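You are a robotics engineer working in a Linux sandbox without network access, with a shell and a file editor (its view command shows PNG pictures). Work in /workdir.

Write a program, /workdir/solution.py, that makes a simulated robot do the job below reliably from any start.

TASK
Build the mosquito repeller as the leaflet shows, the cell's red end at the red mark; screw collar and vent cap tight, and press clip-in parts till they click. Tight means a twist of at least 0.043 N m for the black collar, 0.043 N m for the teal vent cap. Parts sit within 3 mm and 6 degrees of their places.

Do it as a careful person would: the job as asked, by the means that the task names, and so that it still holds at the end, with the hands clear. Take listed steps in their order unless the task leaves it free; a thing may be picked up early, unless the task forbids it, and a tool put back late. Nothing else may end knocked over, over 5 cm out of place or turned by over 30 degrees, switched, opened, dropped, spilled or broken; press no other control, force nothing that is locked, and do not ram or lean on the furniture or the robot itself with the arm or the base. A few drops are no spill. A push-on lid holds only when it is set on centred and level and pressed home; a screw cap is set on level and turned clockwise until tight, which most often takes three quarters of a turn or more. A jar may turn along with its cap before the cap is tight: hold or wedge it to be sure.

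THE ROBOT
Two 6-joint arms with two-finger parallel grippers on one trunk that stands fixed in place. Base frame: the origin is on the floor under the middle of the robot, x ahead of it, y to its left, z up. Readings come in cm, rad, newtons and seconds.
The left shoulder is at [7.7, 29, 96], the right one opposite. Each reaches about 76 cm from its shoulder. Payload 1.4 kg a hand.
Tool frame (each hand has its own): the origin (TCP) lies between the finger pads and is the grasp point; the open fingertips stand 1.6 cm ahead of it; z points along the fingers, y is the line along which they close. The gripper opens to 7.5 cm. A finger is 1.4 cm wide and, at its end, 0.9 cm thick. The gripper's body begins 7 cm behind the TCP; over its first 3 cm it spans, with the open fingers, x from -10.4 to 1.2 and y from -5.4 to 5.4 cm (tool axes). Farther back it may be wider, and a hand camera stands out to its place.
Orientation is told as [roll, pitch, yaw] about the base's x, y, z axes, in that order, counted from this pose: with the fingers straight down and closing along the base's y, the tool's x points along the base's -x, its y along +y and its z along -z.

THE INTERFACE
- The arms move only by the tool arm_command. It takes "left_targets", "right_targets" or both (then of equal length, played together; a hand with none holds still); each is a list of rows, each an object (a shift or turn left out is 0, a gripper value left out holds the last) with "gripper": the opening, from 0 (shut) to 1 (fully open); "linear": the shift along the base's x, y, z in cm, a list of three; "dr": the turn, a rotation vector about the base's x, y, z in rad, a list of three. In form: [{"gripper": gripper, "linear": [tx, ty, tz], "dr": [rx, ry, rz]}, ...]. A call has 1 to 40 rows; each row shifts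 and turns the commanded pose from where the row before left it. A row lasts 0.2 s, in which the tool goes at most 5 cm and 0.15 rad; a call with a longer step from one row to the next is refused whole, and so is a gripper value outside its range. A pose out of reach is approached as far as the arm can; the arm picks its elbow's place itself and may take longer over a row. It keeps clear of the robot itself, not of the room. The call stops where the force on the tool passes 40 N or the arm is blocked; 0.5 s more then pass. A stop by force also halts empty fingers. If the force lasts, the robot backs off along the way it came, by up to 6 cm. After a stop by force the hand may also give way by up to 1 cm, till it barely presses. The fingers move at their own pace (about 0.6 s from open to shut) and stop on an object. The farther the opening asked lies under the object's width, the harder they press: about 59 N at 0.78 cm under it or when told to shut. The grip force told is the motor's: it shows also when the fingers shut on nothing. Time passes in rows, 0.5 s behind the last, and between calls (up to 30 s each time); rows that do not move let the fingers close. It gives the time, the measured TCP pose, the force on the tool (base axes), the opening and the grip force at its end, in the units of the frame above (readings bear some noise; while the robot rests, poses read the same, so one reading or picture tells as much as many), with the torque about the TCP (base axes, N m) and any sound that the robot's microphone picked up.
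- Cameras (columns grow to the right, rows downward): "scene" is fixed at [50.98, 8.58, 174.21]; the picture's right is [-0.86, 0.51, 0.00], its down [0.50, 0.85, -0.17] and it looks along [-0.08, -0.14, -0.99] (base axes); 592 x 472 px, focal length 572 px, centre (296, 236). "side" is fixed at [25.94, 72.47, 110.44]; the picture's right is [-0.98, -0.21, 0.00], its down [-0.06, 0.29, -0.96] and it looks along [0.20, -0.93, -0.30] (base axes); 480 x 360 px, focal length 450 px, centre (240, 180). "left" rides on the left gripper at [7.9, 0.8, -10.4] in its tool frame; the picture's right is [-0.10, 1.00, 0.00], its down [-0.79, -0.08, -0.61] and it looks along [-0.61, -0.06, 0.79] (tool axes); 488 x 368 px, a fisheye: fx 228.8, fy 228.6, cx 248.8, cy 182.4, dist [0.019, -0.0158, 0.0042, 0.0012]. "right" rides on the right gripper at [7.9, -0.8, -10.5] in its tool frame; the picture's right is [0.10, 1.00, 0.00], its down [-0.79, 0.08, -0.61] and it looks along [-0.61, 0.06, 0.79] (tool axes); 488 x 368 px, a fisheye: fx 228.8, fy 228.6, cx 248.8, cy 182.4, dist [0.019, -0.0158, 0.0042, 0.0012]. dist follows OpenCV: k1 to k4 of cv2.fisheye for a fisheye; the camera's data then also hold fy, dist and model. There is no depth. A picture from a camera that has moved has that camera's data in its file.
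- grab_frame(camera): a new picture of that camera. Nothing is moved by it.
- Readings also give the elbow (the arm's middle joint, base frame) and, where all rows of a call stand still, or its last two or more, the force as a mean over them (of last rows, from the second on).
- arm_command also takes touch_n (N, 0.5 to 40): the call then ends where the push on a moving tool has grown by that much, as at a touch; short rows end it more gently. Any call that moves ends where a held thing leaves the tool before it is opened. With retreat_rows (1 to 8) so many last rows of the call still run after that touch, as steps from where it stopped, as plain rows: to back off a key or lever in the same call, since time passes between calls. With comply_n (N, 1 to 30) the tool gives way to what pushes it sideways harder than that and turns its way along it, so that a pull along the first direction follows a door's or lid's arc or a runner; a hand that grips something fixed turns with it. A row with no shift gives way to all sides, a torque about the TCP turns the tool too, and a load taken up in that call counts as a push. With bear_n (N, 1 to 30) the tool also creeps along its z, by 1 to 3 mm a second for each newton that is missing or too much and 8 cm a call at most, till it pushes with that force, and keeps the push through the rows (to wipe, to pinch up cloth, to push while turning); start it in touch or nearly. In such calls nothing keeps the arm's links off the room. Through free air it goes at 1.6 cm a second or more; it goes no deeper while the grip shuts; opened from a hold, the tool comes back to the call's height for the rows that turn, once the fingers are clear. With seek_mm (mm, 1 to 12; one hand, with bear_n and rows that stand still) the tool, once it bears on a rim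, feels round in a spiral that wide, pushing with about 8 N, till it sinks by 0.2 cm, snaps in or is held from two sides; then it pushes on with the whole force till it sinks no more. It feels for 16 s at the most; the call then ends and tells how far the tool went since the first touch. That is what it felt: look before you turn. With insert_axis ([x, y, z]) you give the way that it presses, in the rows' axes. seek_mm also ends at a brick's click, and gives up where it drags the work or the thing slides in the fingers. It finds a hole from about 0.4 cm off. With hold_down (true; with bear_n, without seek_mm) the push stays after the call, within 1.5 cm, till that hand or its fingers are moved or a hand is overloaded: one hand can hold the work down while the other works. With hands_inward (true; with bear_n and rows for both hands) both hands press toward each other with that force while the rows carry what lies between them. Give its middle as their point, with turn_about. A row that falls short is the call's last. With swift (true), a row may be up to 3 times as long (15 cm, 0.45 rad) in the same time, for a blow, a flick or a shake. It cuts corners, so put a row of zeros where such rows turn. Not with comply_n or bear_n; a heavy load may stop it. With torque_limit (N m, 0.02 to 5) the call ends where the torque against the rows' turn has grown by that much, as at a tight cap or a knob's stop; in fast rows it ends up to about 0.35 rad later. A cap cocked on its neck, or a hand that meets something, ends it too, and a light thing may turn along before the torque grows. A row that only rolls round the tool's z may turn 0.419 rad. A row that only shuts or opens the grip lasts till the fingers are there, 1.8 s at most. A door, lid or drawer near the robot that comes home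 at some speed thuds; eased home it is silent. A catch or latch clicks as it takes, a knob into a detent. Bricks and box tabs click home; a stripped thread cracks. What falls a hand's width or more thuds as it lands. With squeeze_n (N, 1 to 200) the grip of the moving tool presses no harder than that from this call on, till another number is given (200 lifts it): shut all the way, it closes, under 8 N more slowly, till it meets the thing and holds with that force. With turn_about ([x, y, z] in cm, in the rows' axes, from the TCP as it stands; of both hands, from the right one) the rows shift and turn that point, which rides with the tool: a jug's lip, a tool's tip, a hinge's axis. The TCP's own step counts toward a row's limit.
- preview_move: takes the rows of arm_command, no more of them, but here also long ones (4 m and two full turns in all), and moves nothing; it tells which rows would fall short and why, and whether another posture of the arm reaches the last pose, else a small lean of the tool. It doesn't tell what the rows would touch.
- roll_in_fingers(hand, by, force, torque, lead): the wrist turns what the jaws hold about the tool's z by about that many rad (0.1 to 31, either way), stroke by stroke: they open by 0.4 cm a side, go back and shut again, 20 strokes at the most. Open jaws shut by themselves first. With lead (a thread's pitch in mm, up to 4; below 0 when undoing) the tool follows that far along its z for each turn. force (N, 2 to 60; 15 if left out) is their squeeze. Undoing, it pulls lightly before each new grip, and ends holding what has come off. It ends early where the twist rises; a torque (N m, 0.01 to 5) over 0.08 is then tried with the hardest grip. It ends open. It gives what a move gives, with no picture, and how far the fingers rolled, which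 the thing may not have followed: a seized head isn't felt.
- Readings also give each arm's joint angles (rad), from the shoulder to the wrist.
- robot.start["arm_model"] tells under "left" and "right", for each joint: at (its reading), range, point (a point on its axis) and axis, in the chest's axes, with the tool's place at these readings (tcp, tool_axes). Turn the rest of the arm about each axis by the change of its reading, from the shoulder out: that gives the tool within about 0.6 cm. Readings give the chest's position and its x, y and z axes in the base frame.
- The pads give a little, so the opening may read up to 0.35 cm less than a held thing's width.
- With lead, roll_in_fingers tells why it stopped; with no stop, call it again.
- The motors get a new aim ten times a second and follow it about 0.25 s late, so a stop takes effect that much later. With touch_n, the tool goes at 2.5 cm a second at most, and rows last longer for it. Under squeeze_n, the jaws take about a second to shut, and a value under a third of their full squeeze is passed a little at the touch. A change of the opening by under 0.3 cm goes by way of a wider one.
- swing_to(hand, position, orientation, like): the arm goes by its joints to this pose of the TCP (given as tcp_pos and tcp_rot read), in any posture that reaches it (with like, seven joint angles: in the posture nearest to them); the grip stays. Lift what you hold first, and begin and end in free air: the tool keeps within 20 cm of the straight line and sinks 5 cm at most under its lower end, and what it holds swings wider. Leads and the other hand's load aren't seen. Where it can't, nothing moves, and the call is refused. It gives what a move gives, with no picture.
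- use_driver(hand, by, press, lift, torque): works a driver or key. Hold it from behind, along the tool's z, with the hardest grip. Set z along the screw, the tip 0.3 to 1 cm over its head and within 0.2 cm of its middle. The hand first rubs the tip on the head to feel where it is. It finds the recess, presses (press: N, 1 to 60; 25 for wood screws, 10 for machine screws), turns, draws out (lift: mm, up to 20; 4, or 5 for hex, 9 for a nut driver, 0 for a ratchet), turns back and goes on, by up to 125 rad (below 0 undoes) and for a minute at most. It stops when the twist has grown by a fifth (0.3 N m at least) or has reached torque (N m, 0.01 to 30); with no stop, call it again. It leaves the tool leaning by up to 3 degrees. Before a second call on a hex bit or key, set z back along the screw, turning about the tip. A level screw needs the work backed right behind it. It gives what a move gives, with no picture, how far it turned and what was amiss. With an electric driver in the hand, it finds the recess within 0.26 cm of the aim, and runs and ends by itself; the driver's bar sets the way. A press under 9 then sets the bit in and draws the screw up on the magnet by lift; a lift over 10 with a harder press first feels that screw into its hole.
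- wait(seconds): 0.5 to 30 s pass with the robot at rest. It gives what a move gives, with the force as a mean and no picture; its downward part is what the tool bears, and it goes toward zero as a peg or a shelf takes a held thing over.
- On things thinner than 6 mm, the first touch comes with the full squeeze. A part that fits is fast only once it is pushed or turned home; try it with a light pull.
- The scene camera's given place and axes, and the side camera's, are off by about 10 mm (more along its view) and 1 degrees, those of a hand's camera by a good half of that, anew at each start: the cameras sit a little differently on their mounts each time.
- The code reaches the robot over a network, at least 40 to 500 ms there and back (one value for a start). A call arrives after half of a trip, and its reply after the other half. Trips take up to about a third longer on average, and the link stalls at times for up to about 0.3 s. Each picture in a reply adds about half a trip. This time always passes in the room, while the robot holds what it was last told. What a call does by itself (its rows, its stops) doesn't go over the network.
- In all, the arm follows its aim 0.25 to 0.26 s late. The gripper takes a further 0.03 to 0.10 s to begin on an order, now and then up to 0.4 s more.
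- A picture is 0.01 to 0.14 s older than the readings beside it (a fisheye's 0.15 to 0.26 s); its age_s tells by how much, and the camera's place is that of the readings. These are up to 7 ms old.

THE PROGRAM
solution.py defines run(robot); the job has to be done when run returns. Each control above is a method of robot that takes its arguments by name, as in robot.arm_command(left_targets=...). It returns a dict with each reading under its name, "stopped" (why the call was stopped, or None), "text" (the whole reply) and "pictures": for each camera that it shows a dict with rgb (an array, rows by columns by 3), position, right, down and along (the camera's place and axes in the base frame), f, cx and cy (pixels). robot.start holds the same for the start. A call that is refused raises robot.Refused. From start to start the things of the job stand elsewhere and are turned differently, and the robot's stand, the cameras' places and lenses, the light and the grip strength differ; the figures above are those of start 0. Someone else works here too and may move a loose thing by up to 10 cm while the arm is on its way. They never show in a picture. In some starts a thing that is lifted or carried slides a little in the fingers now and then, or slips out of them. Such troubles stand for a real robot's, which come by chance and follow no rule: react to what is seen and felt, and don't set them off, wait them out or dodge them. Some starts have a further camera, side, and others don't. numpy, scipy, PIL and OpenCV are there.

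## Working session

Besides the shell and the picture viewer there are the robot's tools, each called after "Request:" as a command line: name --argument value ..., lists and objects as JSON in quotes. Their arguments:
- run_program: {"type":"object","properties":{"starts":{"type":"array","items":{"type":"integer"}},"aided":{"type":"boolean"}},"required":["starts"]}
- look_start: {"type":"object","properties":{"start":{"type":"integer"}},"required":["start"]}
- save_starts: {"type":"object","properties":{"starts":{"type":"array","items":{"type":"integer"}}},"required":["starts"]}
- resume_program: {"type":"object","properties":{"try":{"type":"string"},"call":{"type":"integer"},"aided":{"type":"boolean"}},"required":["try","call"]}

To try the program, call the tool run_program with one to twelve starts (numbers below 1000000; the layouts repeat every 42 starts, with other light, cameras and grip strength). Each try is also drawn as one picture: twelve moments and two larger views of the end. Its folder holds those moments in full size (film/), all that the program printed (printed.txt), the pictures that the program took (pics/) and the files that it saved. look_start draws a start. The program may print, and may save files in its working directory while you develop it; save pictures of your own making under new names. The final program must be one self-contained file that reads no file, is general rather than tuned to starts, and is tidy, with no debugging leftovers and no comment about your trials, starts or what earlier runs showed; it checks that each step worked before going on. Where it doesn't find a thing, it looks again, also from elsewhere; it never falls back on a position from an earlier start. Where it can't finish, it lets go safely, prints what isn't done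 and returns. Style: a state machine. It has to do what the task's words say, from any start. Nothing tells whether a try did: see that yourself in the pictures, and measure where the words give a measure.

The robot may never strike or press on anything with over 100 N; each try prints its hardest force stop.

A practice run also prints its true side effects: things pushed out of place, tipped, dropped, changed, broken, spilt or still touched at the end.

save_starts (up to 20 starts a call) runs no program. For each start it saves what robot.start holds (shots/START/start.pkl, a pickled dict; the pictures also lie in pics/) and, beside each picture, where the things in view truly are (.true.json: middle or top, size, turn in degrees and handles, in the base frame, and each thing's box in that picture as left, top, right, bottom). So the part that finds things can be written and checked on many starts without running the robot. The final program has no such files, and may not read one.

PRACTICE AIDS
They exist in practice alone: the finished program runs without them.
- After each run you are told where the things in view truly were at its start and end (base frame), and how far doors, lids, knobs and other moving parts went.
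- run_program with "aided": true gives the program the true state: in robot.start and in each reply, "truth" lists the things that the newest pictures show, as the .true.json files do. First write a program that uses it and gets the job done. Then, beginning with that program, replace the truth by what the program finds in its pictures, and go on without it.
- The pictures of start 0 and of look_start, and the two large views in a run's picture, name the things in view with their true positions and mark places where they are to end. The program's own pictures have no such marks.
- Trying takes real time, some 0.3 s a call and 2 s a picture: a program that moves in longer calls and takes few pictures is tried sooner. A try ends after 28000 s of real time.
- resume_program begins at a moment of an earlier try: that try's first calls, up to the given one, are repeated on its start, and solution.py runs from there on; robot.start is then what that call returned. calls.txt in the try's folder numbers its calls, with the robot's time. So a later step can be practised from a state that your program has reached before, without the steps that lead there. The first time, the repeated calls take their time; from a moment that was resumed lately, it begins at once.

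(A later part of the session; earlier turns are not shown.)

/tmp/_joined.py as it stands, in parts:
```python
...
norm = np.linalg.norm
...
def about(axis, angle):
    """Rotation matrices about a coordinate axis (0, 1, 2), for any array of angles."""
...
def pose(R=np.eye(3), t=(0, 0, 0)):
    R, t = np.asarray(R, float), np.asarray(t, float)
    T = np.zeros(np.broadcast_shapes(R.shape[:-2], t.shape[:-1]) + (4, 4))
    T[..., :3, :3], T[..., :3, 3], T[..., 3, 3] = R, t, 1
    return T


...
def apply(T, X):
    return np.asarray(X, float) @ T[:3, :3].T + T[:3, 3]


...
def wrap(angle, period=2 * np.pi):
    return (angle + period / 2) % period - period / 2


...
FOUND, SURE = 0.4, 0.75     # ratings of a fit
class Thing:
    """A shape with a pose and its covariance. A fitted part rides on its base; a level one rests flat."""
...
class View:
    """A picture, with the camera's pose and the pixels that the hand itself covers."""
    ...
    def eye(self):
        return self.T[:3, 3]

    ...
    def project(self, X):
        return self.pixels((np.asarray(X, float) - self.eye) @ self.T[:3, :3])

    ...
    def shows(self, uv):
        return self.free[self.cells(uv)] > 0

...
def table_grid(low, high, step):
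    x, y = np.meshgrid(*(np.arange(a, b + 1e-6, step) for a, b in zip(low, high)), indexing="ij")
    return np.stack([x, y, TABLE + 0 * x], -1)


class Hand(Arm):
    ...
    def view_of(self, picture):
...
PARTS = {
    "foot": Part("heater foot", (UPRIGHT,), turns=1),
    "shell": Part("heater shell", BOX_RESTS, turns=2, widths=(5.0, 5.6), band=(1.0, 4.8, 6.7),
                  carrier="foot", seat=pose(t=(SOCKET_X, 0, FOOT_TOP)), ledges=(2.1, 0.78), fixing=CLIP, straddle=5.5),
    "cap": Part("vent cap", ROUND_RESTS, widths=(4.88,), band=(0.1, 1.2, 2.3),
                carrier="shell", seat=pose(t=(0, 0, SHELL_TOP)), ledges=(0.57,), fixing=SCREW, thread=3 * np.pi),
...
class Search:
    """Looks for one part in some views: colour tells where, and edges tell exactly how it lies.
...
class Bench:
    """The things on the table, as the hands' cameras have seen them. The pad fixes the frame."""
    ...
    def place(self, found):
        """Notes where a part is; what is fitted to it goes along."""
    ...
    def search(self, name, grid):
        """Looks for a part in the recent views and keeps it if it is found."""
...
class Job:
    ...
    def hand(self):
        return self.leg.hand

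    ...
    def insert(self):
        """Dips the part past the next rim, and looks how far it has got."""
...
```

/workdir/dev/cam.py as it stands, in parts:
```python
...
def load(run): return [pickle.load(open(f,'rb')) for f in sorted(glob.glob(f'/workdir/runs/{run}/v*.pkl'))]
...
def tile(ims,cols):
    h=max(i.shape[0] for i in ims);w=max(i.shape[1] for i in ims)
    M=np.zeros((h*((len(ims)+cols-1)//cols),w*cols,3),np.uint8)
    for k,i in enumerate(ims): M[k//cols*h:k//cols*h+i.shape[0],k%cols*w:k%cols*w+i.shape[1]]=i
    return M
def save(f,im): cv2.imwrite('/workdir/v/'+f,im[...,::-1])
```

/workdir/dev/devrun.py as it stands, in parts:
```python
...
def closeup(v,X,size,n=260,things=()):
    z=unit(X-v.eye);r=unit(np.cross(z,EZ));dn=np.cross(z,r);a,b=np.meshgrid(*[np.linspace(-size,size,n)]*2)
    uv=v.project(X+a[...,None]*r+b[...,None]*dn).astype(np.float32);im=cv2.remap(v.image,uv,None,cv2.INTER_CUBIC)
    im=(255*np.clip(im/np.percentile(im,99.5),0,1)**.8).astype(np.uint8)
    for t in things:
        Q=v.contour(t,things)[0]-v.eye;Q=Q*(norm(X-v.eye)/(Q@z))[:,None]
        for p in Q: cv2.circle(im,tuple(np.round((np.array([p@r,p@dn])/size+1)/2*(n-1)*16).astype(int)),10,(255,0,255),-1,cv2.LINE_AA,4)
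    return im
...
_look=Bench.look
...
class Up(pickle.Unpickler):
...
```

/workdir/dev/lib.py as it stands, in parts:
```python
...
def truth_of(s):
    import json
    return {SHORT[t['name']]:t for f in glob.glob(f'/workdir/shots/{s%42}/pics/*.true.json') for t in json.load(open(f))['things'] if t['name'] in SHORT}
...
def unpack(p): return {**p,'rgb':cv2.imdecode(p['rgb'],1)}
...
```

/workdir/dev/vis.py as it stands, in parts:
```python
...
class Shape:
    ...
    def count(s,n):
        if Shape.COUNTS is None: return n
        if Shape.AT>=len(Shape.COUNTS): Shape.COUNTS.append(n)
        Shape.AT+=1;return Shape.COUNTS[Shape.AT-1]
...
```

```bash
cd /workdir; nproc; free -g | head -2; cat dev/devrun.py; cat dev/t37.py dev/t40.py; cat dev/stub_chain.py dev/stub_collect.py; cat dev/t54.py
```

```text
2
               total        used        free      shared  buff/cache   available
Mem:               3           0           3           0           0           3
"""dev wrapper: logging, checkpoints, picture records"""
import os,sys
os.environ['OMP_NUM_THREADS']=os.environ['OPENBLAS_NUM_THREADS']='1'
import lib,re,traceback,json
from lib import *
class Rob:
    def __init__(s,r,n=0): s.r=r;s.n=n;s.start=r.start;s.Refused=r.Refused;s.truth={};s.clock=0;s.note(r.start)
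    def note(s,rep):
        s.clock=rep.get('clock',s.clock);s.last=rep
        t=rep.get('truth')
        if t:
            for x in (t['things'] if isinstance(t,dict) else t):
                if x['name'] in SHORT: s.truth[SHORT[x['name']]]=x
    def __getattr__(s,k):
        f=getattr(s.r,k)
        def g(**a):
            rep=f(**a);s.n+=k!='preview_move';s.note(rep);print(s.n,k,{x:y for x,y in a.items() if 'targets' not in x},*[l for l in rep['text'].splitlines() if not re.match('chest|(left|right)_(elbow|joint)|truth',l)],sep=' | ',file=CALLS,flush=True)
            extra=[l for l in rep['text'].splitlines() if re.search('sound|heard|click|thud|crack|short|reach|clear',l,re.I) and 'seek' not in a]
            if extra or rep.get('stopped') and 'torque' not in rep['stopped']: P('   !!',(rep.get('stopped') or '').split('; the comm')[0],*extra)
            return rep
        return g
def P(*a): print(*[f'{x:.2f}' if isinstance(x,(float,np.floating)) else x for x in a],file=LOG,flush=True)
QUIET=False;LIMIT=1500
MM=np.array([10,10,10,57.3,57.3,57.3])
def f1(v): return '['+' '.join('%.1f'%x for x in v)+']'
def record(view,things,tag,at,size):
    im=cv2.hconcat([closeup(view,at,size,240),closeup(view,at,size,240,things)]);cv2.imwrite(f'L{ROB.n:04d}_{tag}.png',im[...,::-1])
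def closeup(v,X,size,n=260,things=()):
    z=unit(X-v.eye);r=unit(np.cross(z,EZ));dn=np.cross(z,r);a,b=np.meshgrid(*[np.linspace(-size,size,n)]*2)
    uv=v.project(X+a[...,None]*r+b[...,None]*dn).astype(np.float32);im=cv2.remap(v.image,uv,None,cv2.INTER_CUBIC)
    im=(255*np.clip(im/np.percentile(im,99.5),0,1)**.8).astype(np.uint8)
    for t in things:
        Q=v.contour(t,things)[0]-v.eye;Q=Q*(norm(X-v.eye)/(Q@z))[:,None]
        for p in Q: cv2.circle(im,tuple(np.round((np.array([p@r,p@dn])/size+1)/2*(n-1)*16).astype(int)),10,(255,0,255),-1,cv2.LINE_AA,4)
    return im
def true_rel(name,ref='foot'):
    t,f=ROB.truth.get(name),ROB.truth.get(ref)
    if not t or not f: return ''
    d=(np.array(t['centre'])-f['centre'])@about(2,np.radians(f['yaw']));return f"TRUE {name} rel {d[0]:.2f} {d[1]:.2f} z{t['foot_top_z'][0]-75:.1f}-{t['foot_top_z'][1]-75:.1f} t{t['tilt']} y{wrap(t['yaw']-f['yaw'],360):.0f}"
_look=Bench.look
_snap=Hand.snap
def snap(hand):
    v=_snap(hand)
    if BENCH is not None:
        keep=BENCH.views;BENCH.views=[]
        Pk(open(f'K{ROB.n:04d}.pkl','wb')).dump((BENCH,hand.name,LOOKING,pack(ROB.last['pictures'][hand.name]),ROB.truth));BENCH.views=keep
    return v
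Hand.snap=snap;BENCH=ROB=None
def replay(f):
    """bench, hand, name, truth; hand.snap gives the recorded picture"""
    b,h,name,pic,tr=Up(open(f,'rb')).load();hand=b.hands[h=='right'];pic=unpack(pic);hand.snap=lambda:hand.view_of(pic);return b,hand,name,tr
def look(b,hand,name=None):
    global BENCH,LOOKING
    BENCH,LOOKING=b,name
    e=hand.tool;t0=b.things[name].T if name in b.things else None;h0=hand.held.T if hand.held else None
    v=_look(b,hand,name);o=[f'  #{ROB.n} look {hand.name[0]}','' if b.views and b.views[-1] is v else 'NOLOC',f1(gap(hand.tool,e)*MM)]
    things=b.scene
    if name in b.things: t=b.things[name];o+=[name,t.rating,f1(gap(t.T,t0)*MM)];at,size=t.middle,min(t.shape.radius,4)+1
    if hand.held:
        o+=['held',hand.held.rating,f1(gap(hand.held.T,h0)*MM)];w=Thing(hand.held.name,v.T@inverse(hand.mount)@hand.held.T);things=things+[w];at,size=w.middle-.5*EZ,w.shape.radius+1
    if name in b.things or hand.held:
        u=copy(v);u.free=hand.view_of(ROB.last['pictures'][hand.name]).free if 'pictures' in ROB.last and ROB.last['pictures'] else v.free;record(u,things,name or 'held',at,size)
    if not QUIET or 'NOLOC' in o: P(*o)
    return v
Bench.look=look
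_search=Bench.search
def search(b,name,grid):
    t=_search(b,name,grid);tr=ROB.truth.get(name);e='';bad=False
    if t and tr and 'pad' in ROB.truth: e=f1((t.middle-b.pad.middle-tr['centre']+ROB.truth['pad']['centre'])*10)+f" tilt {np.degrees(np.arccos(np.clip(t.T[2,2],-1,1))):.0f}/{tr['tilt']} yaw {np.degrees(np.arctan2(t.T[1,0],t.T[0,0])):.0f}/{tr['yaw']}"
    if e: bad=norm(t.middle-b.pad.middle-tr['centre']+ROB.truth['pad']['centre'])>.3 or abs(np.degrees(np.arccos(np.clip(t.T[2,2],-1,1)))-tr['tilt'])>8 or (PARTS[name].turns and abs(wrap(np.degrees(np.arctan2(t.T[1,0],t.T[0,0]))-tr['yaw'],360/PARTS[name].turns))>6 and tr['tilt']<30)
    if not QUIET or not t or t.rating<.5 or bad: P('  search',name,t and t.rating,e)
    return t
Bench.search=search
_measure=Bench.measure
def measure(b,name,views):
    t,e=_measure(b,name,views);P('  seen',name,len(views),t.rating,'rise',e,true_rel(name)[10+len(name):]);return t,e
Bench.measure=measure
_follow=Arm.follow
def follow(h,path,opening=None,free=True,ease=True,**k):
    u=h.u[5]
    try: _follow(h,path,opening,free,ease,**k)
    except Stopped as e:
        if not ease: TW.append('%.1f:STOP'%(u-h.u[5]))
        raise
    if not ease: TW.append('%.1f:%.2f'%(u-h.u[5],h.twist))
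Arm.follow=follow;TW=[]
_rub=Arm.rub
def rub(h,point):
    p0=apply(h.tool,point);tr=[];send=h.send
    def s(*a,**k): send(*a,**k);tr.append(f1((apply(h.tool,point)-p0)*10).replace(' ',','))
    h.send=s
    try: r=_rub(h,point)
    finally: del h.send
    P('  rub',int(r),len(tr),*tr);return r
Arm.rub=rub
_nudge=Arm.nudge
def nudge(h,step,free=True):
    u=h.u;sd=h.cal.side.copy();_nudge(h,step,free);print(ROB.n,h.name[0],int(free),*np.round(np.r_[step*1000,(h.u-u)*1000,sd],1),file=NUDGES,flush=True)
Arm.nudge=nudge;NUDGES=open('/dev/null','w')
lib.print=P;LOG=sys.stdout
class Pk(pickle.Pickler):
    def persistent_id(s,o):
        if isinstance(o,Rob): return 'rob'
        if isinstance(o,Shape): return next((k for k,v in SHAPES.items() if v is o),None)
class Up(pickle.Unpickler):
    def find_class(s,m,n): return (ROB.Refused if ROB else Exception) if n=='Refused' else super().find_class(m,n)
    def persistent_load(s,k): return ROB if k=='rob' else SHAPES[k]
def checkpoint(job,state):
    import gzip
    b=job.bench;keep=b.views;b.views=[]
    try: Pk(open(f'ck{ROB.n:04d}.pkl','wb')).dump((job,state.__name__,ROB.n,ROB.truth))
    except Exception as e: os.remove(f'ck{ROB.n:04d}.pkl')
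    b.views=keep
def begin(robot,resume=None):
    global LOG,CALLS,ROB,NUDGES
    NUDGES=open('nudges.txt','w')
    LOG=open('log.txt','w');CALLS=open('replies.txt','w');ROB=Rob(robot)
    if resume:
        job,state,ROB.n,ROB.truth=Up(open(resume,'rb')).load();return job,getattr(job,state)
    job=Job(ROB);return job,job.survey
def status(job):
    h=job.leg.hand;o=[]
    if h.held and job.leg.final:
        try:
            o+=[f1(job.offset()*10),'r%.1f/%.1f'%(job.carrier.rating,h.held.rating)]
            t,f=ROB.truth.get(job.name),ROB.truth.get('foot')
            foot=job.bench.things['foot'];W=h.tool@h.held.T
            e=(apply(W,h.held.shape.middle)-foot.middle)-(np.array(t['centre'])-f['centre']);x=unit(h.tool[:3,0]*[1,1,0])
            o+=['err',f1(np.array([e@x,e@np.cross(x,EZ),e[2]])*10),'t%.0f'%np.degrees(np.arccos(W[2,2]))]
        except Exception: pass
    return o+[true_rel(job.name)[10+len(job.name):]]
CHAINS=[STEPS,STEPS[:4],STEPS[4:8],('refill',*STEPS[8:])]
def start_number(): return int(os.getcwd().split('start')[-1])
def drive(job,state,until=None,skip=False):
    while state:
        n=state.__name__;o=[]
        if n=='finish' and skip and len(job.todo)>1:
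            P('SKIP',job.name)
            if job.holding: job.hand.open_to(4);job.withdraw(job.hand)
            gone={job.name}
            for k in STEPS:
                if PARTS[k].carrier in gone: gone.add(k)
            job.todo=[k for k in job.todo if k not in gone];job.begin_part()
            if job.todo: state=job.locate;continue
        if n=='pick': o=[job.name,job.leg.hand.name,'final' if job.leg.final else 'free' if job.leg.goals is None else 'stop',f'tilt={np.degrees(np.arccos(min(1,-(squared_up(job.name,job.bench.things[job.name].T)@job.leg.grip)[2,2]))):.0f}',job.leg.cost]
        elif n in VERBOSE: o=status(job)
        if n not in('locate','plan','approach','set_down','align','insert','sink','stroke','wind_back','check') or not QUIET:
            if TW: P('  twists',*TW);TW.clear()
            P(f'{n.upper()} #{ROB.n}',*o)
        if n not in('stroke','wind_back'): checkpoint(job,state)
        if ROB.clock>LIMIT: P('LIMIT');return
        if until and until(job,state): return
        try: state=job.step(state)
        except Exception: P(traceback.format_exc()[-700:]);return
VERBOSE=('align','insert','sink','press','screw','release','caught')
"""t37.py name RUN:K1,K2 ... : replays looks, searches, close-ups"""
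import sys;sys.path.insert(0,'/workdir/dev')
from devrun import *
import devrun as D
def views_of(run,ks):
    vs=[]
    for k in ks:
        fs=glob.glob(f'/workdir/runs/{run}/K*.pkl');f=min(fs,key=lambda f:abs(int(f[-8:-4])-int(k)))
        b,h,name,tr=replay(f);v=D._look(b,h,None);vs.append(v)
    b.views=vs;return b,tr
if __name__=='__main__':
    ims=[];n=sys.argv[1]
    for a in sys.argv[2:]:
        run,ks=a.split(':');b,tr=views_of(run,ks.split(','))
        p=np.array(tr[n]['centre'])-tr['pad']['centre']+b.pad.middle
        t=D._search(b,n,table_grid(p[:2]-2,p[:2]+2,.3));print(a,t.rating,np.degrees(np.arctan2(t.T[1,0],t.T[0,0])),np.degrees(np.arccos(t.T[2,2])),tr[n]['yaw'],tr[n]['tilt'])
        for v in b.views:
            ims+=[closeup(v,t.middle,t.shape.radius+.7,220),closeup(v,t.middle,t.shape.radius+.7,220,[t])]
    save('a.png',tile(ims,4))
"""all inspect searches of small parts in old runs: candidates vs truth"""
from t37 import *
import re
rows=[]
for run in sys.argv[1:]:
    log=open(f'/workdir/runs/{run}/log.txt').read()
    ks=sorted(int(f[-8:-4]) for f in glob.glob(f'/workdir/runs/{run}/K*.pkl'))
    for m in re.finditer(r'PICK #(\d+) (\w+)',log):
        k,n=int(m[1]),m[2];two=[x for x in ks if x<=k][-2:]
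        b,tr=views_of(run,two)
        if n not in tr: continue
        ref='foot' if 'foot' in tr and 'foot' in b.things else 'pad'
        if ref not in tr: continue
        p=np.array(tr[n]['centre'])-tr[ref]['centre']+b.things[ref].middle
        cands=[]
        _run=Search.run
        def run_(s,g):
            r=_run(s,g);cands.extend(r);return r
        Search.run=run_
        t=D._search(b,n,table_grid(p[:2]-2,p[:2]+2,.3));Search.run=_run
        if not t: print(run,k,n,'none');continue
        cands.sort(key=lambda t:-t.rating);tilt=lambda t:np.degrees(np.arccos(np.clip(t.T[2,2],-1,1)))
        other=next((c for c in cands if angle_between(c.T[:3,2],t.T[:3,2])>.3 and not(n=='wick' and angle_between(c.T[:3,2],-t.T[:3,2])<.3)),None)
        bad=abs(tilt(t)-tr[n]['tilt'])>10
        if bad or t.rating<.8 or other and other.rating>t.rating-.2:
            print(run,k,n,'BAD' if bad else 'ok ','true t%d z%.1f'%(tr[n]['tilt'],tr[n]['foot_top_z'][0]-75),'best %.2f t%.0f'%(t.rating,tilt(t)),other and 'other %.2f t%.0f'%(other.rating,tilt(other)),two,flush=True)
import sys
sys.path.insert(0,'/workdir/dev')
import devrun as D
from devrun import *
D.QUIET=True;D.LIMIT=750
def run(robot):
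    lib.MOST_TROUBLES=4
    job,state=begin(robot);job.todo=list(CHAINS[start_number()//42%4]);drive(job,state,skip=True)
import sys
sys.path.insert(0,'/workdir/dev')
import devrun as D
from devrun import *
D.QUIET=True
def run(robot):
    job,state=begin(robot);b=job.bench;b.survey();tr=truth_of(start_number());pad=np.array(tr['pad']['centre']);rec={'survey':D.ROB.n}
    odd=[n for n in STEPS if abs(tr[n]['tilt']-90*(n=='cell'))>4]
    extra=[n for n in np.roll(['ring','button','lens','holder','collar'],start_number()) if n not in odd]
    for n in (odd+extra)[:max(3,len(odd))]:
        p=np.array(tr[n]['centre'])-pad+b.pad.middle;n0=D.ROB.n
        for k,sides in enumerate(SIDES):
            try: b.look_around(p,14+SHAPES[n].radius if k else 19,0,sides=sides)
            except Trouble as e: P(e)
        rec[str(n)]=(n0,D.ROB.n)
    json.dump(rec,open('rec.json','w'))
from lib import *
for s in range(42):
    tr=truth_of(s);p=np.array(tr['pad']['centre']);o=[]
    for n,t in tr.items():
        if n in('pad','foot'): continue
        usual=90 if n=='cell' else 0;z0=t['foot_top_z'][0]-75
        if abs(t['tilt']-usual)>4: d=np.array(t['centre'])-p;o.append(f"{n} t{t['tilt']} ({d[0]:.1f},{d[1]:.1f}) z{z0:.1f}-{t['foot_top_z'][1]-75:.1f}")
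    miss=[n for n in NAMES if n not in tr]
    if o or miss: print(s,'x%.0f'%p[0],'; '.join(o),'MISSING '+' '.join(miss) if miss else '')
```

```bash
cd /workdir; cat dev/lib.py | head -80; ls runs | tr '\n' ' ' | tail -c 1500; cat runs/041_start690/rec.json; ls runs/041_start690 | head -30; cat dev/t48.py
```

```text
import glob,pickle,os,sys,time
def source(skip=()): return ''.join(open(f).read() for f in sorted(glob.glob('/workdir/src/*.py')) if os.path.basename(f)[0] not in skip)
open("/tmp/_joined.py","w").write(source());exec(compile(source(),"/tmp/_joined.py","exec"))
np.set_printoptions(precision=2,suppress=True,linewidth=190)
NAMES=dict(foot='weighted heater foot',cell='green heater cell',refill='amber refill',wick='beige wick',cover='teal cell cover',holder='white wick holder',collar='black collar',shell='white heater shell',ring='brown heating ring',cap='teal vent cap',button='orange button cap',lens='green lamp lens',pad='grey parts pad')
SHORT={v:k for k,v in NAMES.items()}
def start_of(s): return pickle.load(open(f'/workdir/shots/{s}/start.pkl','rb'))
def truth_of(s):
    import json
    return {SHORT[t['name']]:t for f in glob.glob(f'/workdir/shots/{s%42}/pics/*.true.json') for t in json.load(open(f))['things'] if t['name'] in SHORT}
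def pack(p): return {**p,'rgb':cv2.imencode('.png',p['rgb'])[1]}
def unpack(p): return {**p,'rgb':cv2.imdecode(p['rgb'],1)}
def stream(f):
    with open(f,'rb') as h:
        while True:
            try: yield pickle.load(h)
            except EOFError: return
def tile(ims,cols):
    h=max(i.shape[0] for i in ims);w=max(i.shape[1] for i in ims)
    M=np.zeros((h*((len(ims)+cols-1)//cols),w*cols,3),np.uint8)
    for k,i in enumerate(ims): M[k//cols*h:k//cols*h+i.shape[0],k%cols*w:k%cols*w+i.shape[1]]=i
    return M
def save(f,im): cv2.imwrite('/workdir/v/'+f,im[...,::-1])
def draw(v,things,z=1,scene=None,at=None,size=None,gain=1,dots=True):
    im=np.clip(v.image*gain*(.6+.4*v.free[...,None]),0,255).astype(np.uint8);o=np.zeros(2)
    if at is not None: o=np.array(at)-size/2/z
    im=cv2.warpAffine(im,np.array([[z,0,-o[0]*z],[0,z,-o[1]*z]],float),(size,size) if size else (int(im.shape[1]*z),int(im.shape[0]*z)),flags=cv2.INTER_CUBIC)
    for t in things if dots else ():
        for u in v.contour(t,things if scene is None else scene)[1]: cv2.circle(im,tuple(np.round((u-o)*z*16).astype(int)),10,(255,0,255),-1,cv2.LINE_AA,4)
    return im
class Fake:
    def __init__(s,st): s.start=st
23 010_start24 010_start25 010_start32 010_start35 010_start6 010_start9 011_start30 012_start30 013_start30 014_start30 015_start30 016_start30 017_start30 018_start1 018_start20 018_start36 018_start41 019_start1 019_start20 019_start36 019_start41 020_start20 020_start36 021_start20 021_start36 022_start36 023_start1 023_start19 023_start25 023_start3 023_start36 023_start9 024_start0 024_start12 024_start13 024_start16 024_start21 024_start7 025_start103 025_start125 025_start135 025_start145 025_start162 025_start43 025_start45 025_start51 025_start67 025_start78 025_start86 025_start89 026_start103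 026_start125 026_start135 026_start145 026_start162 026_start43 026_start45 026_start51 026_start67 026_start78 026_start86 026_start89 027_start145 028_start145 029_start120 029_start162 029_start204 029_start246 029_start288 029_start36 029_start78 030_start288 031_start288 032_start288 033_start288 034_start288 035_start288 036_start288 037_start338 037_start339 037_start340 037_start341 037_start342 037_start343 037_start344 037_start345 037_start347 037_start349 037_start350 037_start351 038_start504 038_start505 038_start514 038_start516 038_start520 038_start521 038_start524 038_start526 038_start532 038_start533 038_start534 038_start537 039_start598 039_start608 039_start618 040_start631 040_start647 040_start663 041_start690 041_start691 041_start693 041_start695 041_start696 041_start697 041_start698 041_start699 041_start701 041_start703 041_start704 041_start706 {"survey": 26, "holder": [26, 45], "ring": [45, 64], "button": [64, 84]}K0004.pkl
K0007.pkl
K0010.pkl
K0013.pkl
K0017.pkl
K0020.pkl
K0023.pkl
K0026.pkl
K0030.pkl
K0033.pkl
K0036.pkl
K0039.pkl
K0042.pkl
K0045.pkl
K0048.pkl
K0051.pkl
K0054.pkl
K0057.pkl
K0061.pkl
K0064.pkl
K0068.pkl
K0071.pkl
K0074.pkl
K0077.pkl
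K0080.pkl
K0084.pkl
calls.txt
film
film.png
log.txt
"""replay looks and draw: t48.py RUN:K,K ... -> v/a.png"""
import sys;sys.path.insert(0,'/workdir/dev')
from devrun import *
import devrun as D
ims=[]
for a in sys.argv[1:]:
    run,ks=a.split(':')
    for k in ks.split(','):
        f=min(glob.glob(f'/workdir/runs/{run}/K*.pkl'),key=lambda f:abs(int(f[-8:-4])-int(k)));b,h,name,tr=replay(f);v=h.snap()
        v.T=D._look(b,h,name).T;t=Thing(h.held.name,v.T@inverse(h.mount)@h.held.T) if h.held else b.things[name];scene=b.scene+[t]*bool(h.held)
        m=adjust([v],[t],[],scene,[2])[t.name];c=colour_match(t,[v],scene);print(run,f[-8:-4],t.name,'edges',m,'colour %.2f'%(c[0]/c[1]),'rating %.2f'%(h.held or t).rating)
        s=min(t.shape.radius,4)+.6;X,uv,n,kind=v.contour(t,scene);off,w=v.find_edges(uv,n,kind,2,t.shape.colour)
        im=closeup(v,t.middle,s,240);z=unit(t.middle-v.eye);r=unit(np.cross(z,EZ));dn=np.cross(z,r);Q=X-v.eye;Q=Q*(norm(t.middle-v.eye)/(Q@z))[:,None];im2=im.copy()
        for p,g in zip(Q,w*np.exp(-off**2)): cv2.circle(im2,tuple(np.round((np.array([p@r,p@dn])/s+1)/2*239*16).astype(int)),24,(255,0,255) if g>.4 else (255,255,0),-1,cv2.LINE_AA,4)
        ims+=[im,im2]
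save('a.png',tile(ims,4))
```

```bash
cd /workdir/dev; export OMP_NUM_THREADS=1; cat > t60.py <<'E'
"""cache located views of the collecting runs"""
from t37 import *
import re
os.makedirs('/workdir/cache',exist_ok=True)
def packed(f):
    b,h,name,pic,tr=Up(open(f,'rb')).load();hand=b.hands[h=='right'];p=unpack(pic);hand.snap=lambda:hand.view_of(p)
    v=D._look(b,hand,None)
    return (pic,v.T,np.packbits(v.free),hand.white.copy(),h) if b.views and b.views[-1] is v else None,b
for run in sys.argv[1:]:
    d=f'/workdir/runs/{run}';ks=sorted(int(f[-8:-4]) for f in glob.glob(d+'/K*.pkl'))
    rec=json.load(open(d+'/rec.json')) if os.path.exists(d+'/rec.json') else {'survey':ks[7]}
    out={};white={}
    for n,r in rec.items():
        lo,hi=(0,r) if n=='survey' else r
        got=[packed(f'{d}/K{k:04d}.pkl') for k in ks if lo<k<=hi]
        out[n]=[g for g,b in got];b=got[-1][1]
        if n=='survey': out['whites']={h.name:h.white.copy() for h in b.hands};out['pad']=b.pad.T
        else: out[n+'_scene']={t.name:t.T for t in b.scene if t.name in PARTS}
    pickle.dump(out,open(f'/workdir/cache/{int(run.split("start")[1])%42}.pkl','wb'));print(run,{n:[g is not None for g in v].count(True) for n,v in out.items() if isinstance(v,list)},flush=True)
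E
cd ../runs; A=$(ls -d 041_*); B=$(ls -d 037_*); cd ../dev; (python3 t60.py $A > /tmp/a.txt 2>&1 &  python3 t60.py $B 038_start504 038_start505 038_start514 038_start516 038_start520 038_start521 038_start524 038_start526 038_start532 038_start534 038_start537 > /tmp/b.txt 2>&1; wait); cat /tmp/a.txt; tail -n 25 /tmp/b.txt
```

```text
041_start690 {'survey': 8, 'holder': 6, 'ring': 6, 'button': 6}
041_start691 {'survey': 8, 'ring': 6, 'collar': 6, 'button': 6}
041_start693 {'survey': 8, 'collar': 6, 'lens': 6, 'holder': 6}
041_start695 {'survey': 8, 'shell': 6, 'ring': 6, 'button': 6}
041_start696 {'survey': 8, 'cover': 6, 'cap': 6, 'collar': 6}
041_start697 {'survey': 8, 'lens': 6, 'shell': 6, 'holder': 6}
041_start698 {'survey': 8, 'ring': 6, 'lens': 6, 'holder': 6}
041_start699 {'survey': 8, 'cover': 6, 'button': 6, 'lens': 6}
041_start701 {'survey': 8, 'cover': 6, 'collar': 6, 'ring': 6}
041_start703 {'survey': 8, 'lens': 6, 'holder': 6, 'collar': 6}
041_start704 {'survey': 8, 'lens': 6, 'button': 6, 'collar': 6, 'cap': 6}
041_start706 {'survey': 8, 'cover': 1, 'collar': 6, 'ring': 6}
037_start338 {'survey': 8}
037_start339 {'survey': 8}
037_start340 {'survey': 8}
037_start341 {'survey': 8}
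037_start342 {'survey': 8}
037_start343 {'survey': 8}
037_start344 {'survey': 8}
037_start345 {'survey': 8}
037_start347 {'survey': 8}
037_start349 {'survey': 8}
037_start350 {'survey': 8}
037_start351 {'survey': 8}
038_start504 {'survey': 8}
038_start505 {'survey': 8}
038_start514 {'survey': 8}
038_start516 {'survey': 8}
038_start520 {'survey': 8}
038_start521 {'survey': 8}
038_start524 {'survey': 8}
038_start526 {'survey': 8}
038_start532 {'survey': 8}
038_start534 {'survey': 8}
038_start537 {'survey': 8}
```

```bash
cd /workdir/dev; export OMP_NUM_THREADS=1; cat ../runs/041_start706/log.txt | head -20; cat > bm.py <<'E'
"""perception benchmark on cached views"""
import sys;sys.path.insert(0,'/workdir/dev')
from lib import *
LAY=sorted(int(os.path.basename(f)[:-4]) for f in glob.glob('/workdir/cache/*.pkl'))
def load(L):
    c=pickle.load(open(f'/workdir/cache/{L}.pkl','rb'));b=Bench.__new__(Bench)
    b.pad=Thing('pad',c['pad']);b.things={'trunk':Thing('trunk',np.eye(4)),'pad':b.pad,'leaflet':Thing('leaflet',pose(about(1,-0.94),(12.8,9.5,0)),base=b.pad)}
    b.lost,b.sought,b.views={n:None for n in PARTS},set(),[];return c,b
def views(c,key):
    o=[]
    for g in c[key]:
        if g:
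            pic,T,free,white,h=g;v=View(unpack(pic),T);v.free=np.unpackbits(free).reshape(v.free.shape);v.white=c['whites'][h];o.append(v)
    return o
def true_at(b,tr,n): return np.array(tr[n]['centre'])-tr['pad']['centre']+b.pad.middle
def tilt(t): return np.degrees(np.arccos(np.clip(t.T[2,2],-1,1)))
def judge(b,tr,n,t):
    if t is None: return True,'none'
    X=apply(t.T,t.shape.corners);d=norm(((X.min(0)+X.max(0))/2-true_at(b,tr,n))[:2]);d=min(d,norm((t.middle-true_at(b,tr,n))[:2]));a=tilt(t)-tr[n]['tilt']
    if n=='wick': a=min(abs(a),abs(180-tilt(t)-tr[n]['tilt']))
    y=wrap(np.degrees(np.arctan2(t.T[1,0],t.T[0,0]))-tr[n]['yaw'],360/PARTS[n].turns) if PARTS[n].turns and tr[n]['tilt']<30 else 0
    return d>.35 or abs(a)>8 or abs(y)>7 or t.rating<FOUND,f"r{t.rating:.2f} lead{t.lead:.2f} d{d:.1f} t{tilt(t):.0f}/{tr[n]['tilt']}"+(f' y{y:.0f}' if abs(y)>4 else '')
def survey(L):
    c,b=load(L);b.views=views(c,'survey');tr=truth_of(L);centre=b.pad.T[:3,3];o=[];t0=time.time()
    b.search_all(table_grid(centre[:2]-[16,34],centre[:2]+[13,42],.4)) if hasattr(b,'search_all') else None
    for n in PARTS:
        t=b.things.get(n) if hasattr(b,'search_all') else b.search(n,table_grid(centre[:2]-[16,34],centre[:2]+[13,42],.4))
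        bad,s=judge(b,tr,n,t)
        if bad: o.append(n+' '+s+(' hint %.1f'%norm((b.lost[n]-true_at(b,tr,n))[:2]) if b.lost.get(n) is not None else ''))
    print(L,'%.0fs'%(time.time()-t0),'; '.join(o),flush=True);return c,b,tr
if __name__=='__main__':
    for L in [int(a) for a in sys.argv[2:]] or LAY[int(sys.argv[1])::2]: survey(L)
E
(python3 bm.py 0 > /tmp/a.txt 2>&1 & python3 bm.py 1 > /tmp/b.txt 2>&1; wait); sort -n /tmp/a.txt /tmp/b.txt
```

```text
  search cover 1.19 [0.4 0.0 0.3] tilt 34/42 yaw 1/-178.0
   !!  right hand out of reach, approached as far as the arm can: row 3 (row 3: the arm would meet the robot's body; short by 0.2 cm and 0.087 rad)
the right arm did not get through: out of reach
   !!  right hand out of reach, approached as far as the arm can: row 2 (row 2: the arm would meet the robot's body; short by 0.3 cm and 0.087 rad)
the right arm did not get through: out of reach
   !!  right hand out of reach, approached as far as the arm can: row 1 (row 1: the arm would meet the robot's body; short by 0.2 cm and 0.07 rad)
the right arm did not get through: out of reach
0 21s 
1 14s 
2 16s holder r0.55 lead0.06 d0.2 t90/68
3 11s 
4 19s 
5 14s cover r1.15 lead0.30 d0.0 t26/35; collar r0.87 lead0.04 d33.2 t0/90
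6 15s button r0.63 lead0.14 d0.1 t66/0
7 26s shell r0.53 lead0.58 d0.0 t0/0 y8
8 13s 
9 16s ring r0.44 lead0.11 d0.2 t90/33
10 13s 
11 13s 
12 21s 
13 13s 
14 15s 
15 13s button r0.68 lead0.18 d0.2 t66/90
16 9s 
17 10s 
18 16s cover r0.65 lead0.04 d0.4 t0/0; button r0.71 lead0.04 d0.1 t90/0
19 12s ring r0.58 lead0.03 d0.4 t90/90
20 15s cover r0.70 lead0.01 d0.1 t26/0
21 13s 
22 9s 
23 22s shell r0.41 lead0.03 d0.6 t19/22 y9
24 9s cover r0.76 lead0.02 d0.1 t26/180
25 23s shell r0.24 lead0.00 d1.9 t90/90 hint 1.9; lens r0.42 lead0.09 d18.6 t0/7; holder r0.48 lead0.07 d21.5 t0/0
26 10s lens r0.65 lead0.06 d0.1 t9/0
27 10s button r0.70 lead0.10 d0.2 t90/0
28 8s 
29 12s button r0.53 lead0.01 d0.3 t90/0
30 9s button r0.66 lead0.13 d0.3 t66/0
31 10s 
32 10s lens r0.79 lead0.04 d0.0 t66/90
33 10s 
34 9s cover r1.19 lead0.27 d0.0 t34/42
```

```bash
cd /workdir/dev; export OMP_NUM_THREADS=1; grep -n "robot's body" ../runs/041_start706/replies.txt | cut -c1-700 | head -3; grep -l "robot's body\|meet the" ../runs/0[34]*/log.txt; cat > bi.py <<'E'
"""inspect benchmark"""
from bm import *
def scene_of(b,c,tr,n):
    for k,T in c[n+'_scene'].items():
        t=Thing(k,T)
        if k in tr and norm((t.middle-true_at(b,tr,k))[:2])<1.5: b.place(t)
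def inspect(L,only=None,odd=False):
    c,b=load(L);tr=truth_of(L)
    for n in [k for k in c if k in PARTS and only in(None,k)]:
        if (L,n) in((32,'button'),) or odd and abs(tr[n]['tilt'])<4: continue
        vs=views(c,n);o=[];p=true_at(b,tr,n);t0=time.time();anybad=False
        for k in(2,4,6):
            if len(vs)<k: break
            scene_of(b,c,tr,n);b.things.pop(n,None);b.lost[n]=None
            b.views=vs[:k];t=b.search(n,table_grid(p[:2]-2,p[:2]+2,.3));bad,s=judge(b,tr,n,t);o.append('XO'[not bad]+' '+s);anybad|=bad or t.rating<SURE
            if t and t.rating>SURE and t.lead>.2 and not bad: break
        if anybad or len(o)>1 or abs(tr[n]['tilt'])>4: print(L,n,'%.0fs'%(time.time()-t0),' | '.join(o),flush=True)
if __name__=='__main__':
    for L in [int(a) for a in sys.argv[2:]] or [18,19,21,23,24,25,26,27,29,31,32,34][int(sys.argv[1])::2]: inspect(L)
E
(python3 bi.py 0 > /tmp/a.txt 2>&1 & python3 bi.py 1 > /tmp/b.txt 2>&1; wait); sort -n /tmp/a.txt /tmp/b.txt
```

```text
31:31 | arm_command | {} | clock: 77.4 | left_tcp_pos: [28.77, 43.87, 96.43] | left_tcp_rot: [0.002, 0.0, 0.548] | left_ft_force: [-1.8, -2.0, -2.2] | left_ft_torque: [0.02, -0.03, -0.03] | left_gripper_width: 7.49 | left_grasp_force: 0.0 | right_tcp_pos: [22.01, -23.97, 83.8] | right_tcp_rot: [0.016, -0.11, -0.108] | right_ft_force: [5.0, -0.4, -0.9] | right_ft_torque: [-0.07, 0.03, -0.08] | right_gripper_width: 7.5 | right_grasp_force: 0.0 | right hand out of reach, approached as far as the arm can: row 3 (row 3: the arm would meet the robot's body; short by 0.2 cm and 0.087 rad) | right joints allow a turn about the tool's z of: [0.873, 0.0]
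33:33 | arm_command | {} | clock: 79.3 | left_tcp_pos: [28.77, 43.87, 96.47] | left_tcp_rot: [0.002, 0.0, 0.548] | left_ft_force: [-1.4, -1.8, -2.2] | left_ft_torque: [-0.01, -0.07, -0.04] | left_gripper_width: 7.49 | left_grasp_force: 0.0 | right_tcp_pos: [21.83, -23.98, 83.65] | right_tcp_rot: [0.007, -0.099, -0.061] | right_ft_force: [-3.3, -1.9, -0.6] | right_ft_torque: [0.01, -0.05, -0.08] | right_gripper_width: 7.5 | right_grasp_force: 0.1 | right hand out of reach, approached as far as the arm can: row 2 (row 2: the arm would meet the robot's body; short by 0.3 cm and 0.087 rad) | right joints allow a turn about the tool's z of: [1.047, 0.0]
34:34 | arm_command | {} | clock: 80.4 | left_tcp_pos: [28.77, 43.88, 96.47] | left_tcp_rot: [0.002, 0.0, 0.548] | left_ft_force: [-1.7, -1.2, -1.1] | left_ft_torque: [0.02, -0.03, 0.01] | left_gripper_width: 7.49 | left_grasp_force: 0.1 | right_tcp_pos: [21.84, -23.98, 83.66] | right_tcp_rot: [0.007, -0.099, -0.06] | right_ft_force: [-4.2, -2.0, -0.4] | right_ft_torque: [0.03, -0.06, -0.05] | right_gripper_width: 7.5 | right_grasp_force: 0.1 | right hand out of reach, approached as far as the arm can: row 1 (row 1: the arm would meet the robot's body; short by 0.2 cm and 0.07 rad) | right joints allow a turn about the tool's z of: [1.047, 0.0]
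../runs/038_start516/log.txt
../runs/038_start520/log.txt
../runs/038_start533/log.txt
../runs/041_start706/log.txt
18 holder 8s O r0.72 lead0.25 d0.0 t68/68 | O r0.70 lead0.23 d0.0 t66/68 | O r0.68 lead0.35 d0.0 t66/68
19 ring 7s X r0.64 lead0.00 d0.6 t95/90 | O r0.69 lead0.02 d0.1 t87/90 | X r0.74 lead0.38 d0.4 t90/90
21 collar 2s O r0.82 lead0.05 d0.1 t90/90 | O r0.79 lead0.08 d0.1 t90/90 | O r0.78 lead0.10 d0.1 t90/90
23 ring 4s O r0.68 lead0.43 d0.1 t0/0 | O r0.72 lead0.54 d0.1 t0/0 | O r0.76 lead0.76 d0.1 t0/0
23 shell 6s O r0.71 lead0.45 d0.1 t21/22 | O r0.73 lead0.61 d0.1 t23/22 | O r0.46 lead0.31 d0.1 t23/22
24 cap 1s O r0.79 lead0.62 d0.1 t25/24
24 cover 4s X r0.60 lead0.09 d0.1 t2/180 | X r0.55 lead0.09 d0.1 t2/180 | X r0.59 lead0.11 d0.2 t0/180
25 lens 1s O r0.80 lead0.20 d0.0 t11/7
25 shell 5s X r0.16 lead0.00 d0.2 t90/90 | X r0.21 lead0.00 d0.3 t90/90 | X r0.32 lead0.00 d0.7 t90/90
26 ring 14s X r0.60 lead0.31 d0.4 t90/90 | X r0.61 lead0.37 d0.5 t90/90 | O r0.61 lead0.12 d0.1 t90/90
27 cover 2s X r1.04 lead0.31 d0.1 t26/35 | O r0.98 lead0.28 d0.1 t32/35
29 cover 1s O r0.91 lead0.40 d0.1 t8/6
31 lens 2s X r0.57 lead0.01 d0.2 t66/180 | X r0.59 lead0.06 d0.2 t66/180 | X r0.66 lead0.09 d0.1 t0/180
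32 cap 7s O r0.69 lead0.66 d0.0 t31/30 | O r0.70 lead0.60 d0.0 t30/30 | O r0.68 lead0.32 d0.0 t29/30
32 collar 3s O r0.65 lead0.14 d0.1 t90/90 | O r0.74 lead0.07 d0.1 t90/90 | O r0.77 lead0.08 d0.1 t90/90
32 lens 2s O r0.78 lead0.12 d0.1 t90/90 | X r0.53 lead0.17 d0.1 t66/90 | X r0.50 lead0.35 d0.1 t66/90
34 cover 0s 
```

```bash
cd /workdir/dev; export OMP_NUM_THREADS=1; cat > bv.py <<'E'
"""bv.py L:name ... raw close-ups of the inspect views"""
from bi import *
from devrun import closeup
ims=[]
for a in sys.argv[1:]:
    L,n=a.split(':');c,b=load(int(L));tr=truth_of(int(L));p=true_at(b,tr,n)
    vs=views(c,n) if n in c else sorted(views(c,'survey'),key=lambda v:norm(v.eye-p)+99*~v.shows(v.project(p)))[:6]
    ims+=[closeup(v,p,SHAPES[n].radius+.6,200) for v in vs]+[np.zeros((200,200,3),np.uint8)]*(6-len(vs))
save('a.png',tile(ims,6))
E
python3 bv.py 19:ring 26:ring 24:cover 25:shell 31:lens 32:lens 21:collar 18:holder
```

```text
(no output)
```

View /workdir/v/a.png

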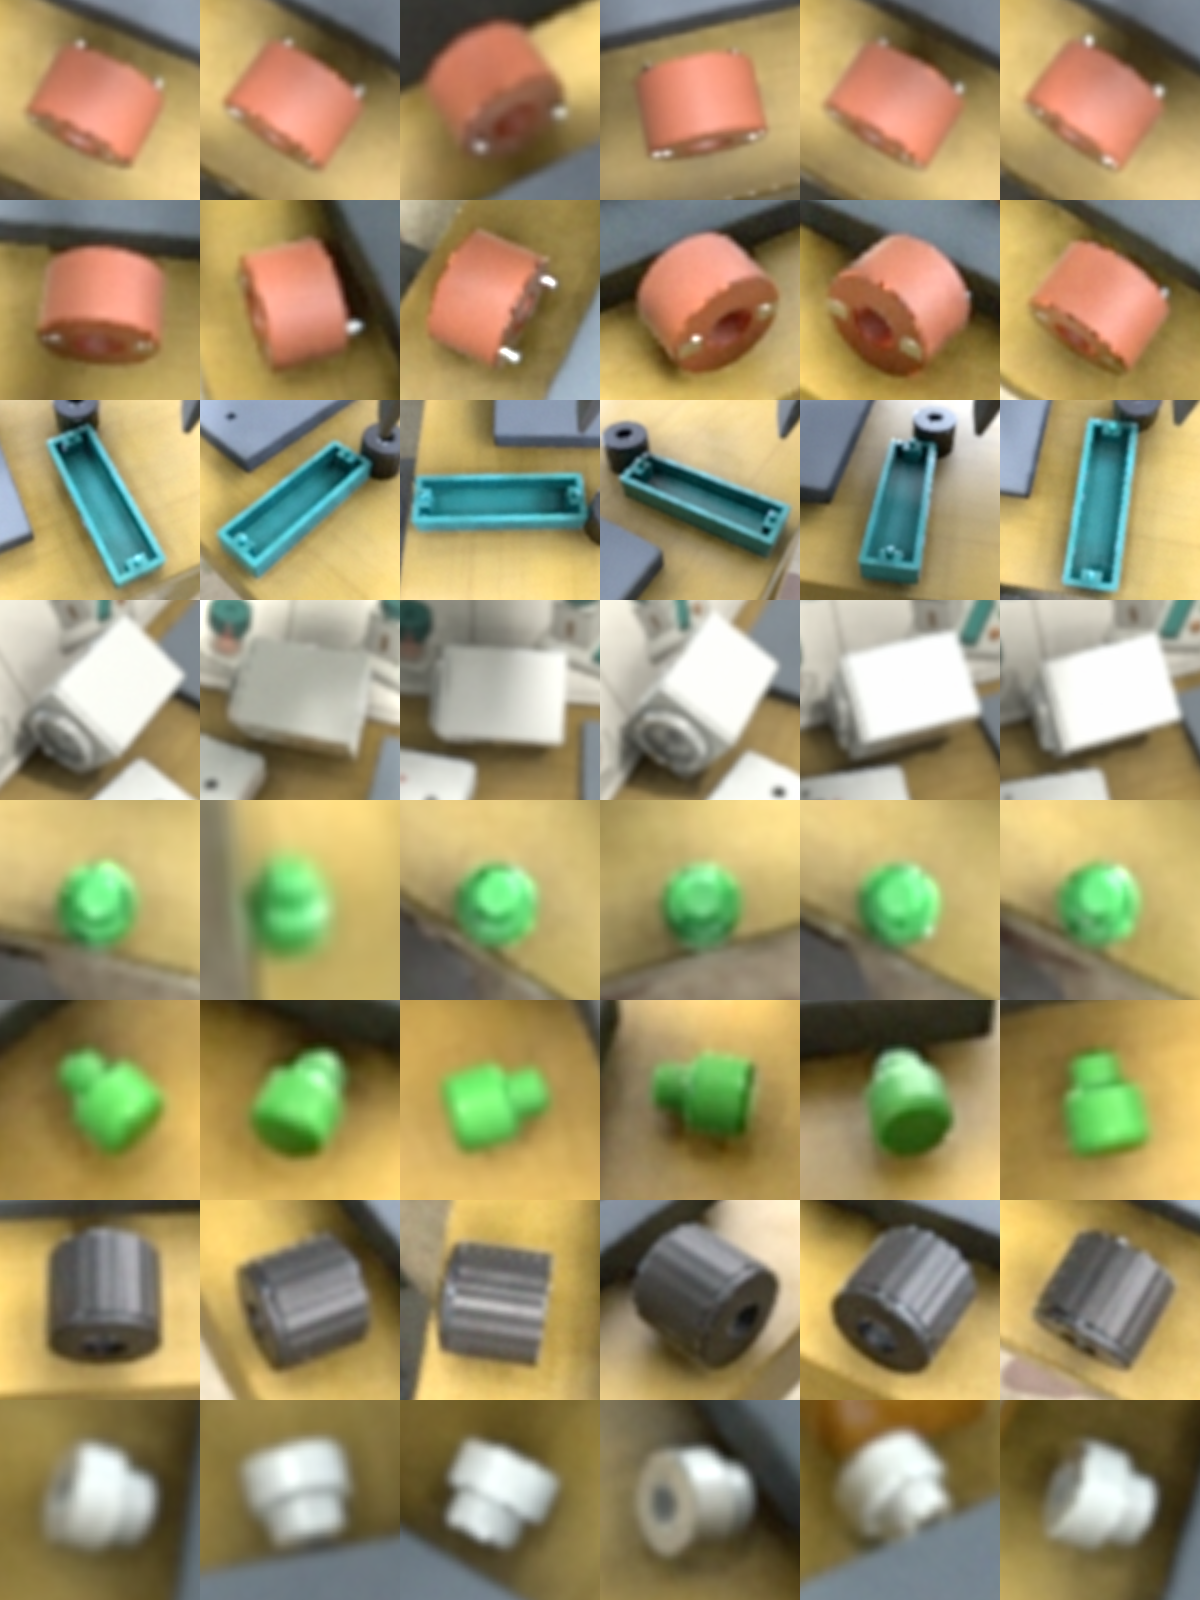

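```bash
cd /workdir/dev; export OMP_NUM_THREADS=1; cat > bc.py <<'E'
"""bc.py L:name:k ... candidates with their terms, drawn"""
from bi import *
from devrun import closeup
ims=[]
_rated=Search.rated;C=[]
def rated(s,trials):
    r=_rated(s,trials);C.extend(trials);return r
Search.rated=rated
for a in sys.argv[1:]:
    L,n,k=a.split(':');c,b=load(int(L));tr=truth_of(int(L));p=true_at(b,tr,n);C.clear()
    if k=='s':
        b.views=views(c,'survey');vs=sorted(b.views,key=lambda v:norm(v.eye-p)+99*~v.shows(v.project(p)))
    else: scene_of(b,c,tr,n);vs=b.views=views(c,n)[:int(k)]
    b.things.pop(n,None);b.lost[n]=None;b.search(n,table_grid(p[:2]-2,p[:2]+2,.3));print(a,'true tilt',tr[n]['tilt'])
    C.sort(key=lambda t:-t[0].rating)
    for t,e,col,odd,*r in C[:5]: print('   r%.2f t%.0f az%.0f d%.1f'%(t.rating,tilt(t),np.degrees(np.arctan2(t.T[1,2],t.T[0,2])),norm((t.middle-p)[:2])),'lean'*(not t.level),'edges %.0f/%.0f colour %.0f/%.0f odd %.2f'%(*e,*col,odd),*r)
    for t,*_ in (C+C+C)[:3]: ims+=[closeup(v,p,SHAPES[n].radius+.6,200,[t]) for v in vs[:2]]
save('a.png',tile(ims,6))
E
python3 bc.py 24:cover:2 25:shell:2 31:lens:2 32:lens:4 21:collar:2 26:ring:2 5:collar:s
```

```text
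Traceback (most recent call last):
  File "/workdir/dev/bc.py", line 14, in <module>
    b.things.pop(n,None);b.lost[n]=None;b.search(n,table_grid(p[:2]-2,p[:2]+2,.3));print(a,'true tilt',tr[n]['tilt'])
                                        ~~~~~~~~^^^^^^^^^^^^^^^^^^^^^^^^^^^^^^^^^^
  File "/workdir/dev/devrun.py", line 68, in search
    t=_search(b,name,grid);tr=ROB.truth.get(name);e='';bad=False
                              ^^^^^^^^^
AttributeError: 'NoneType' object has no attribute 'truth'
```

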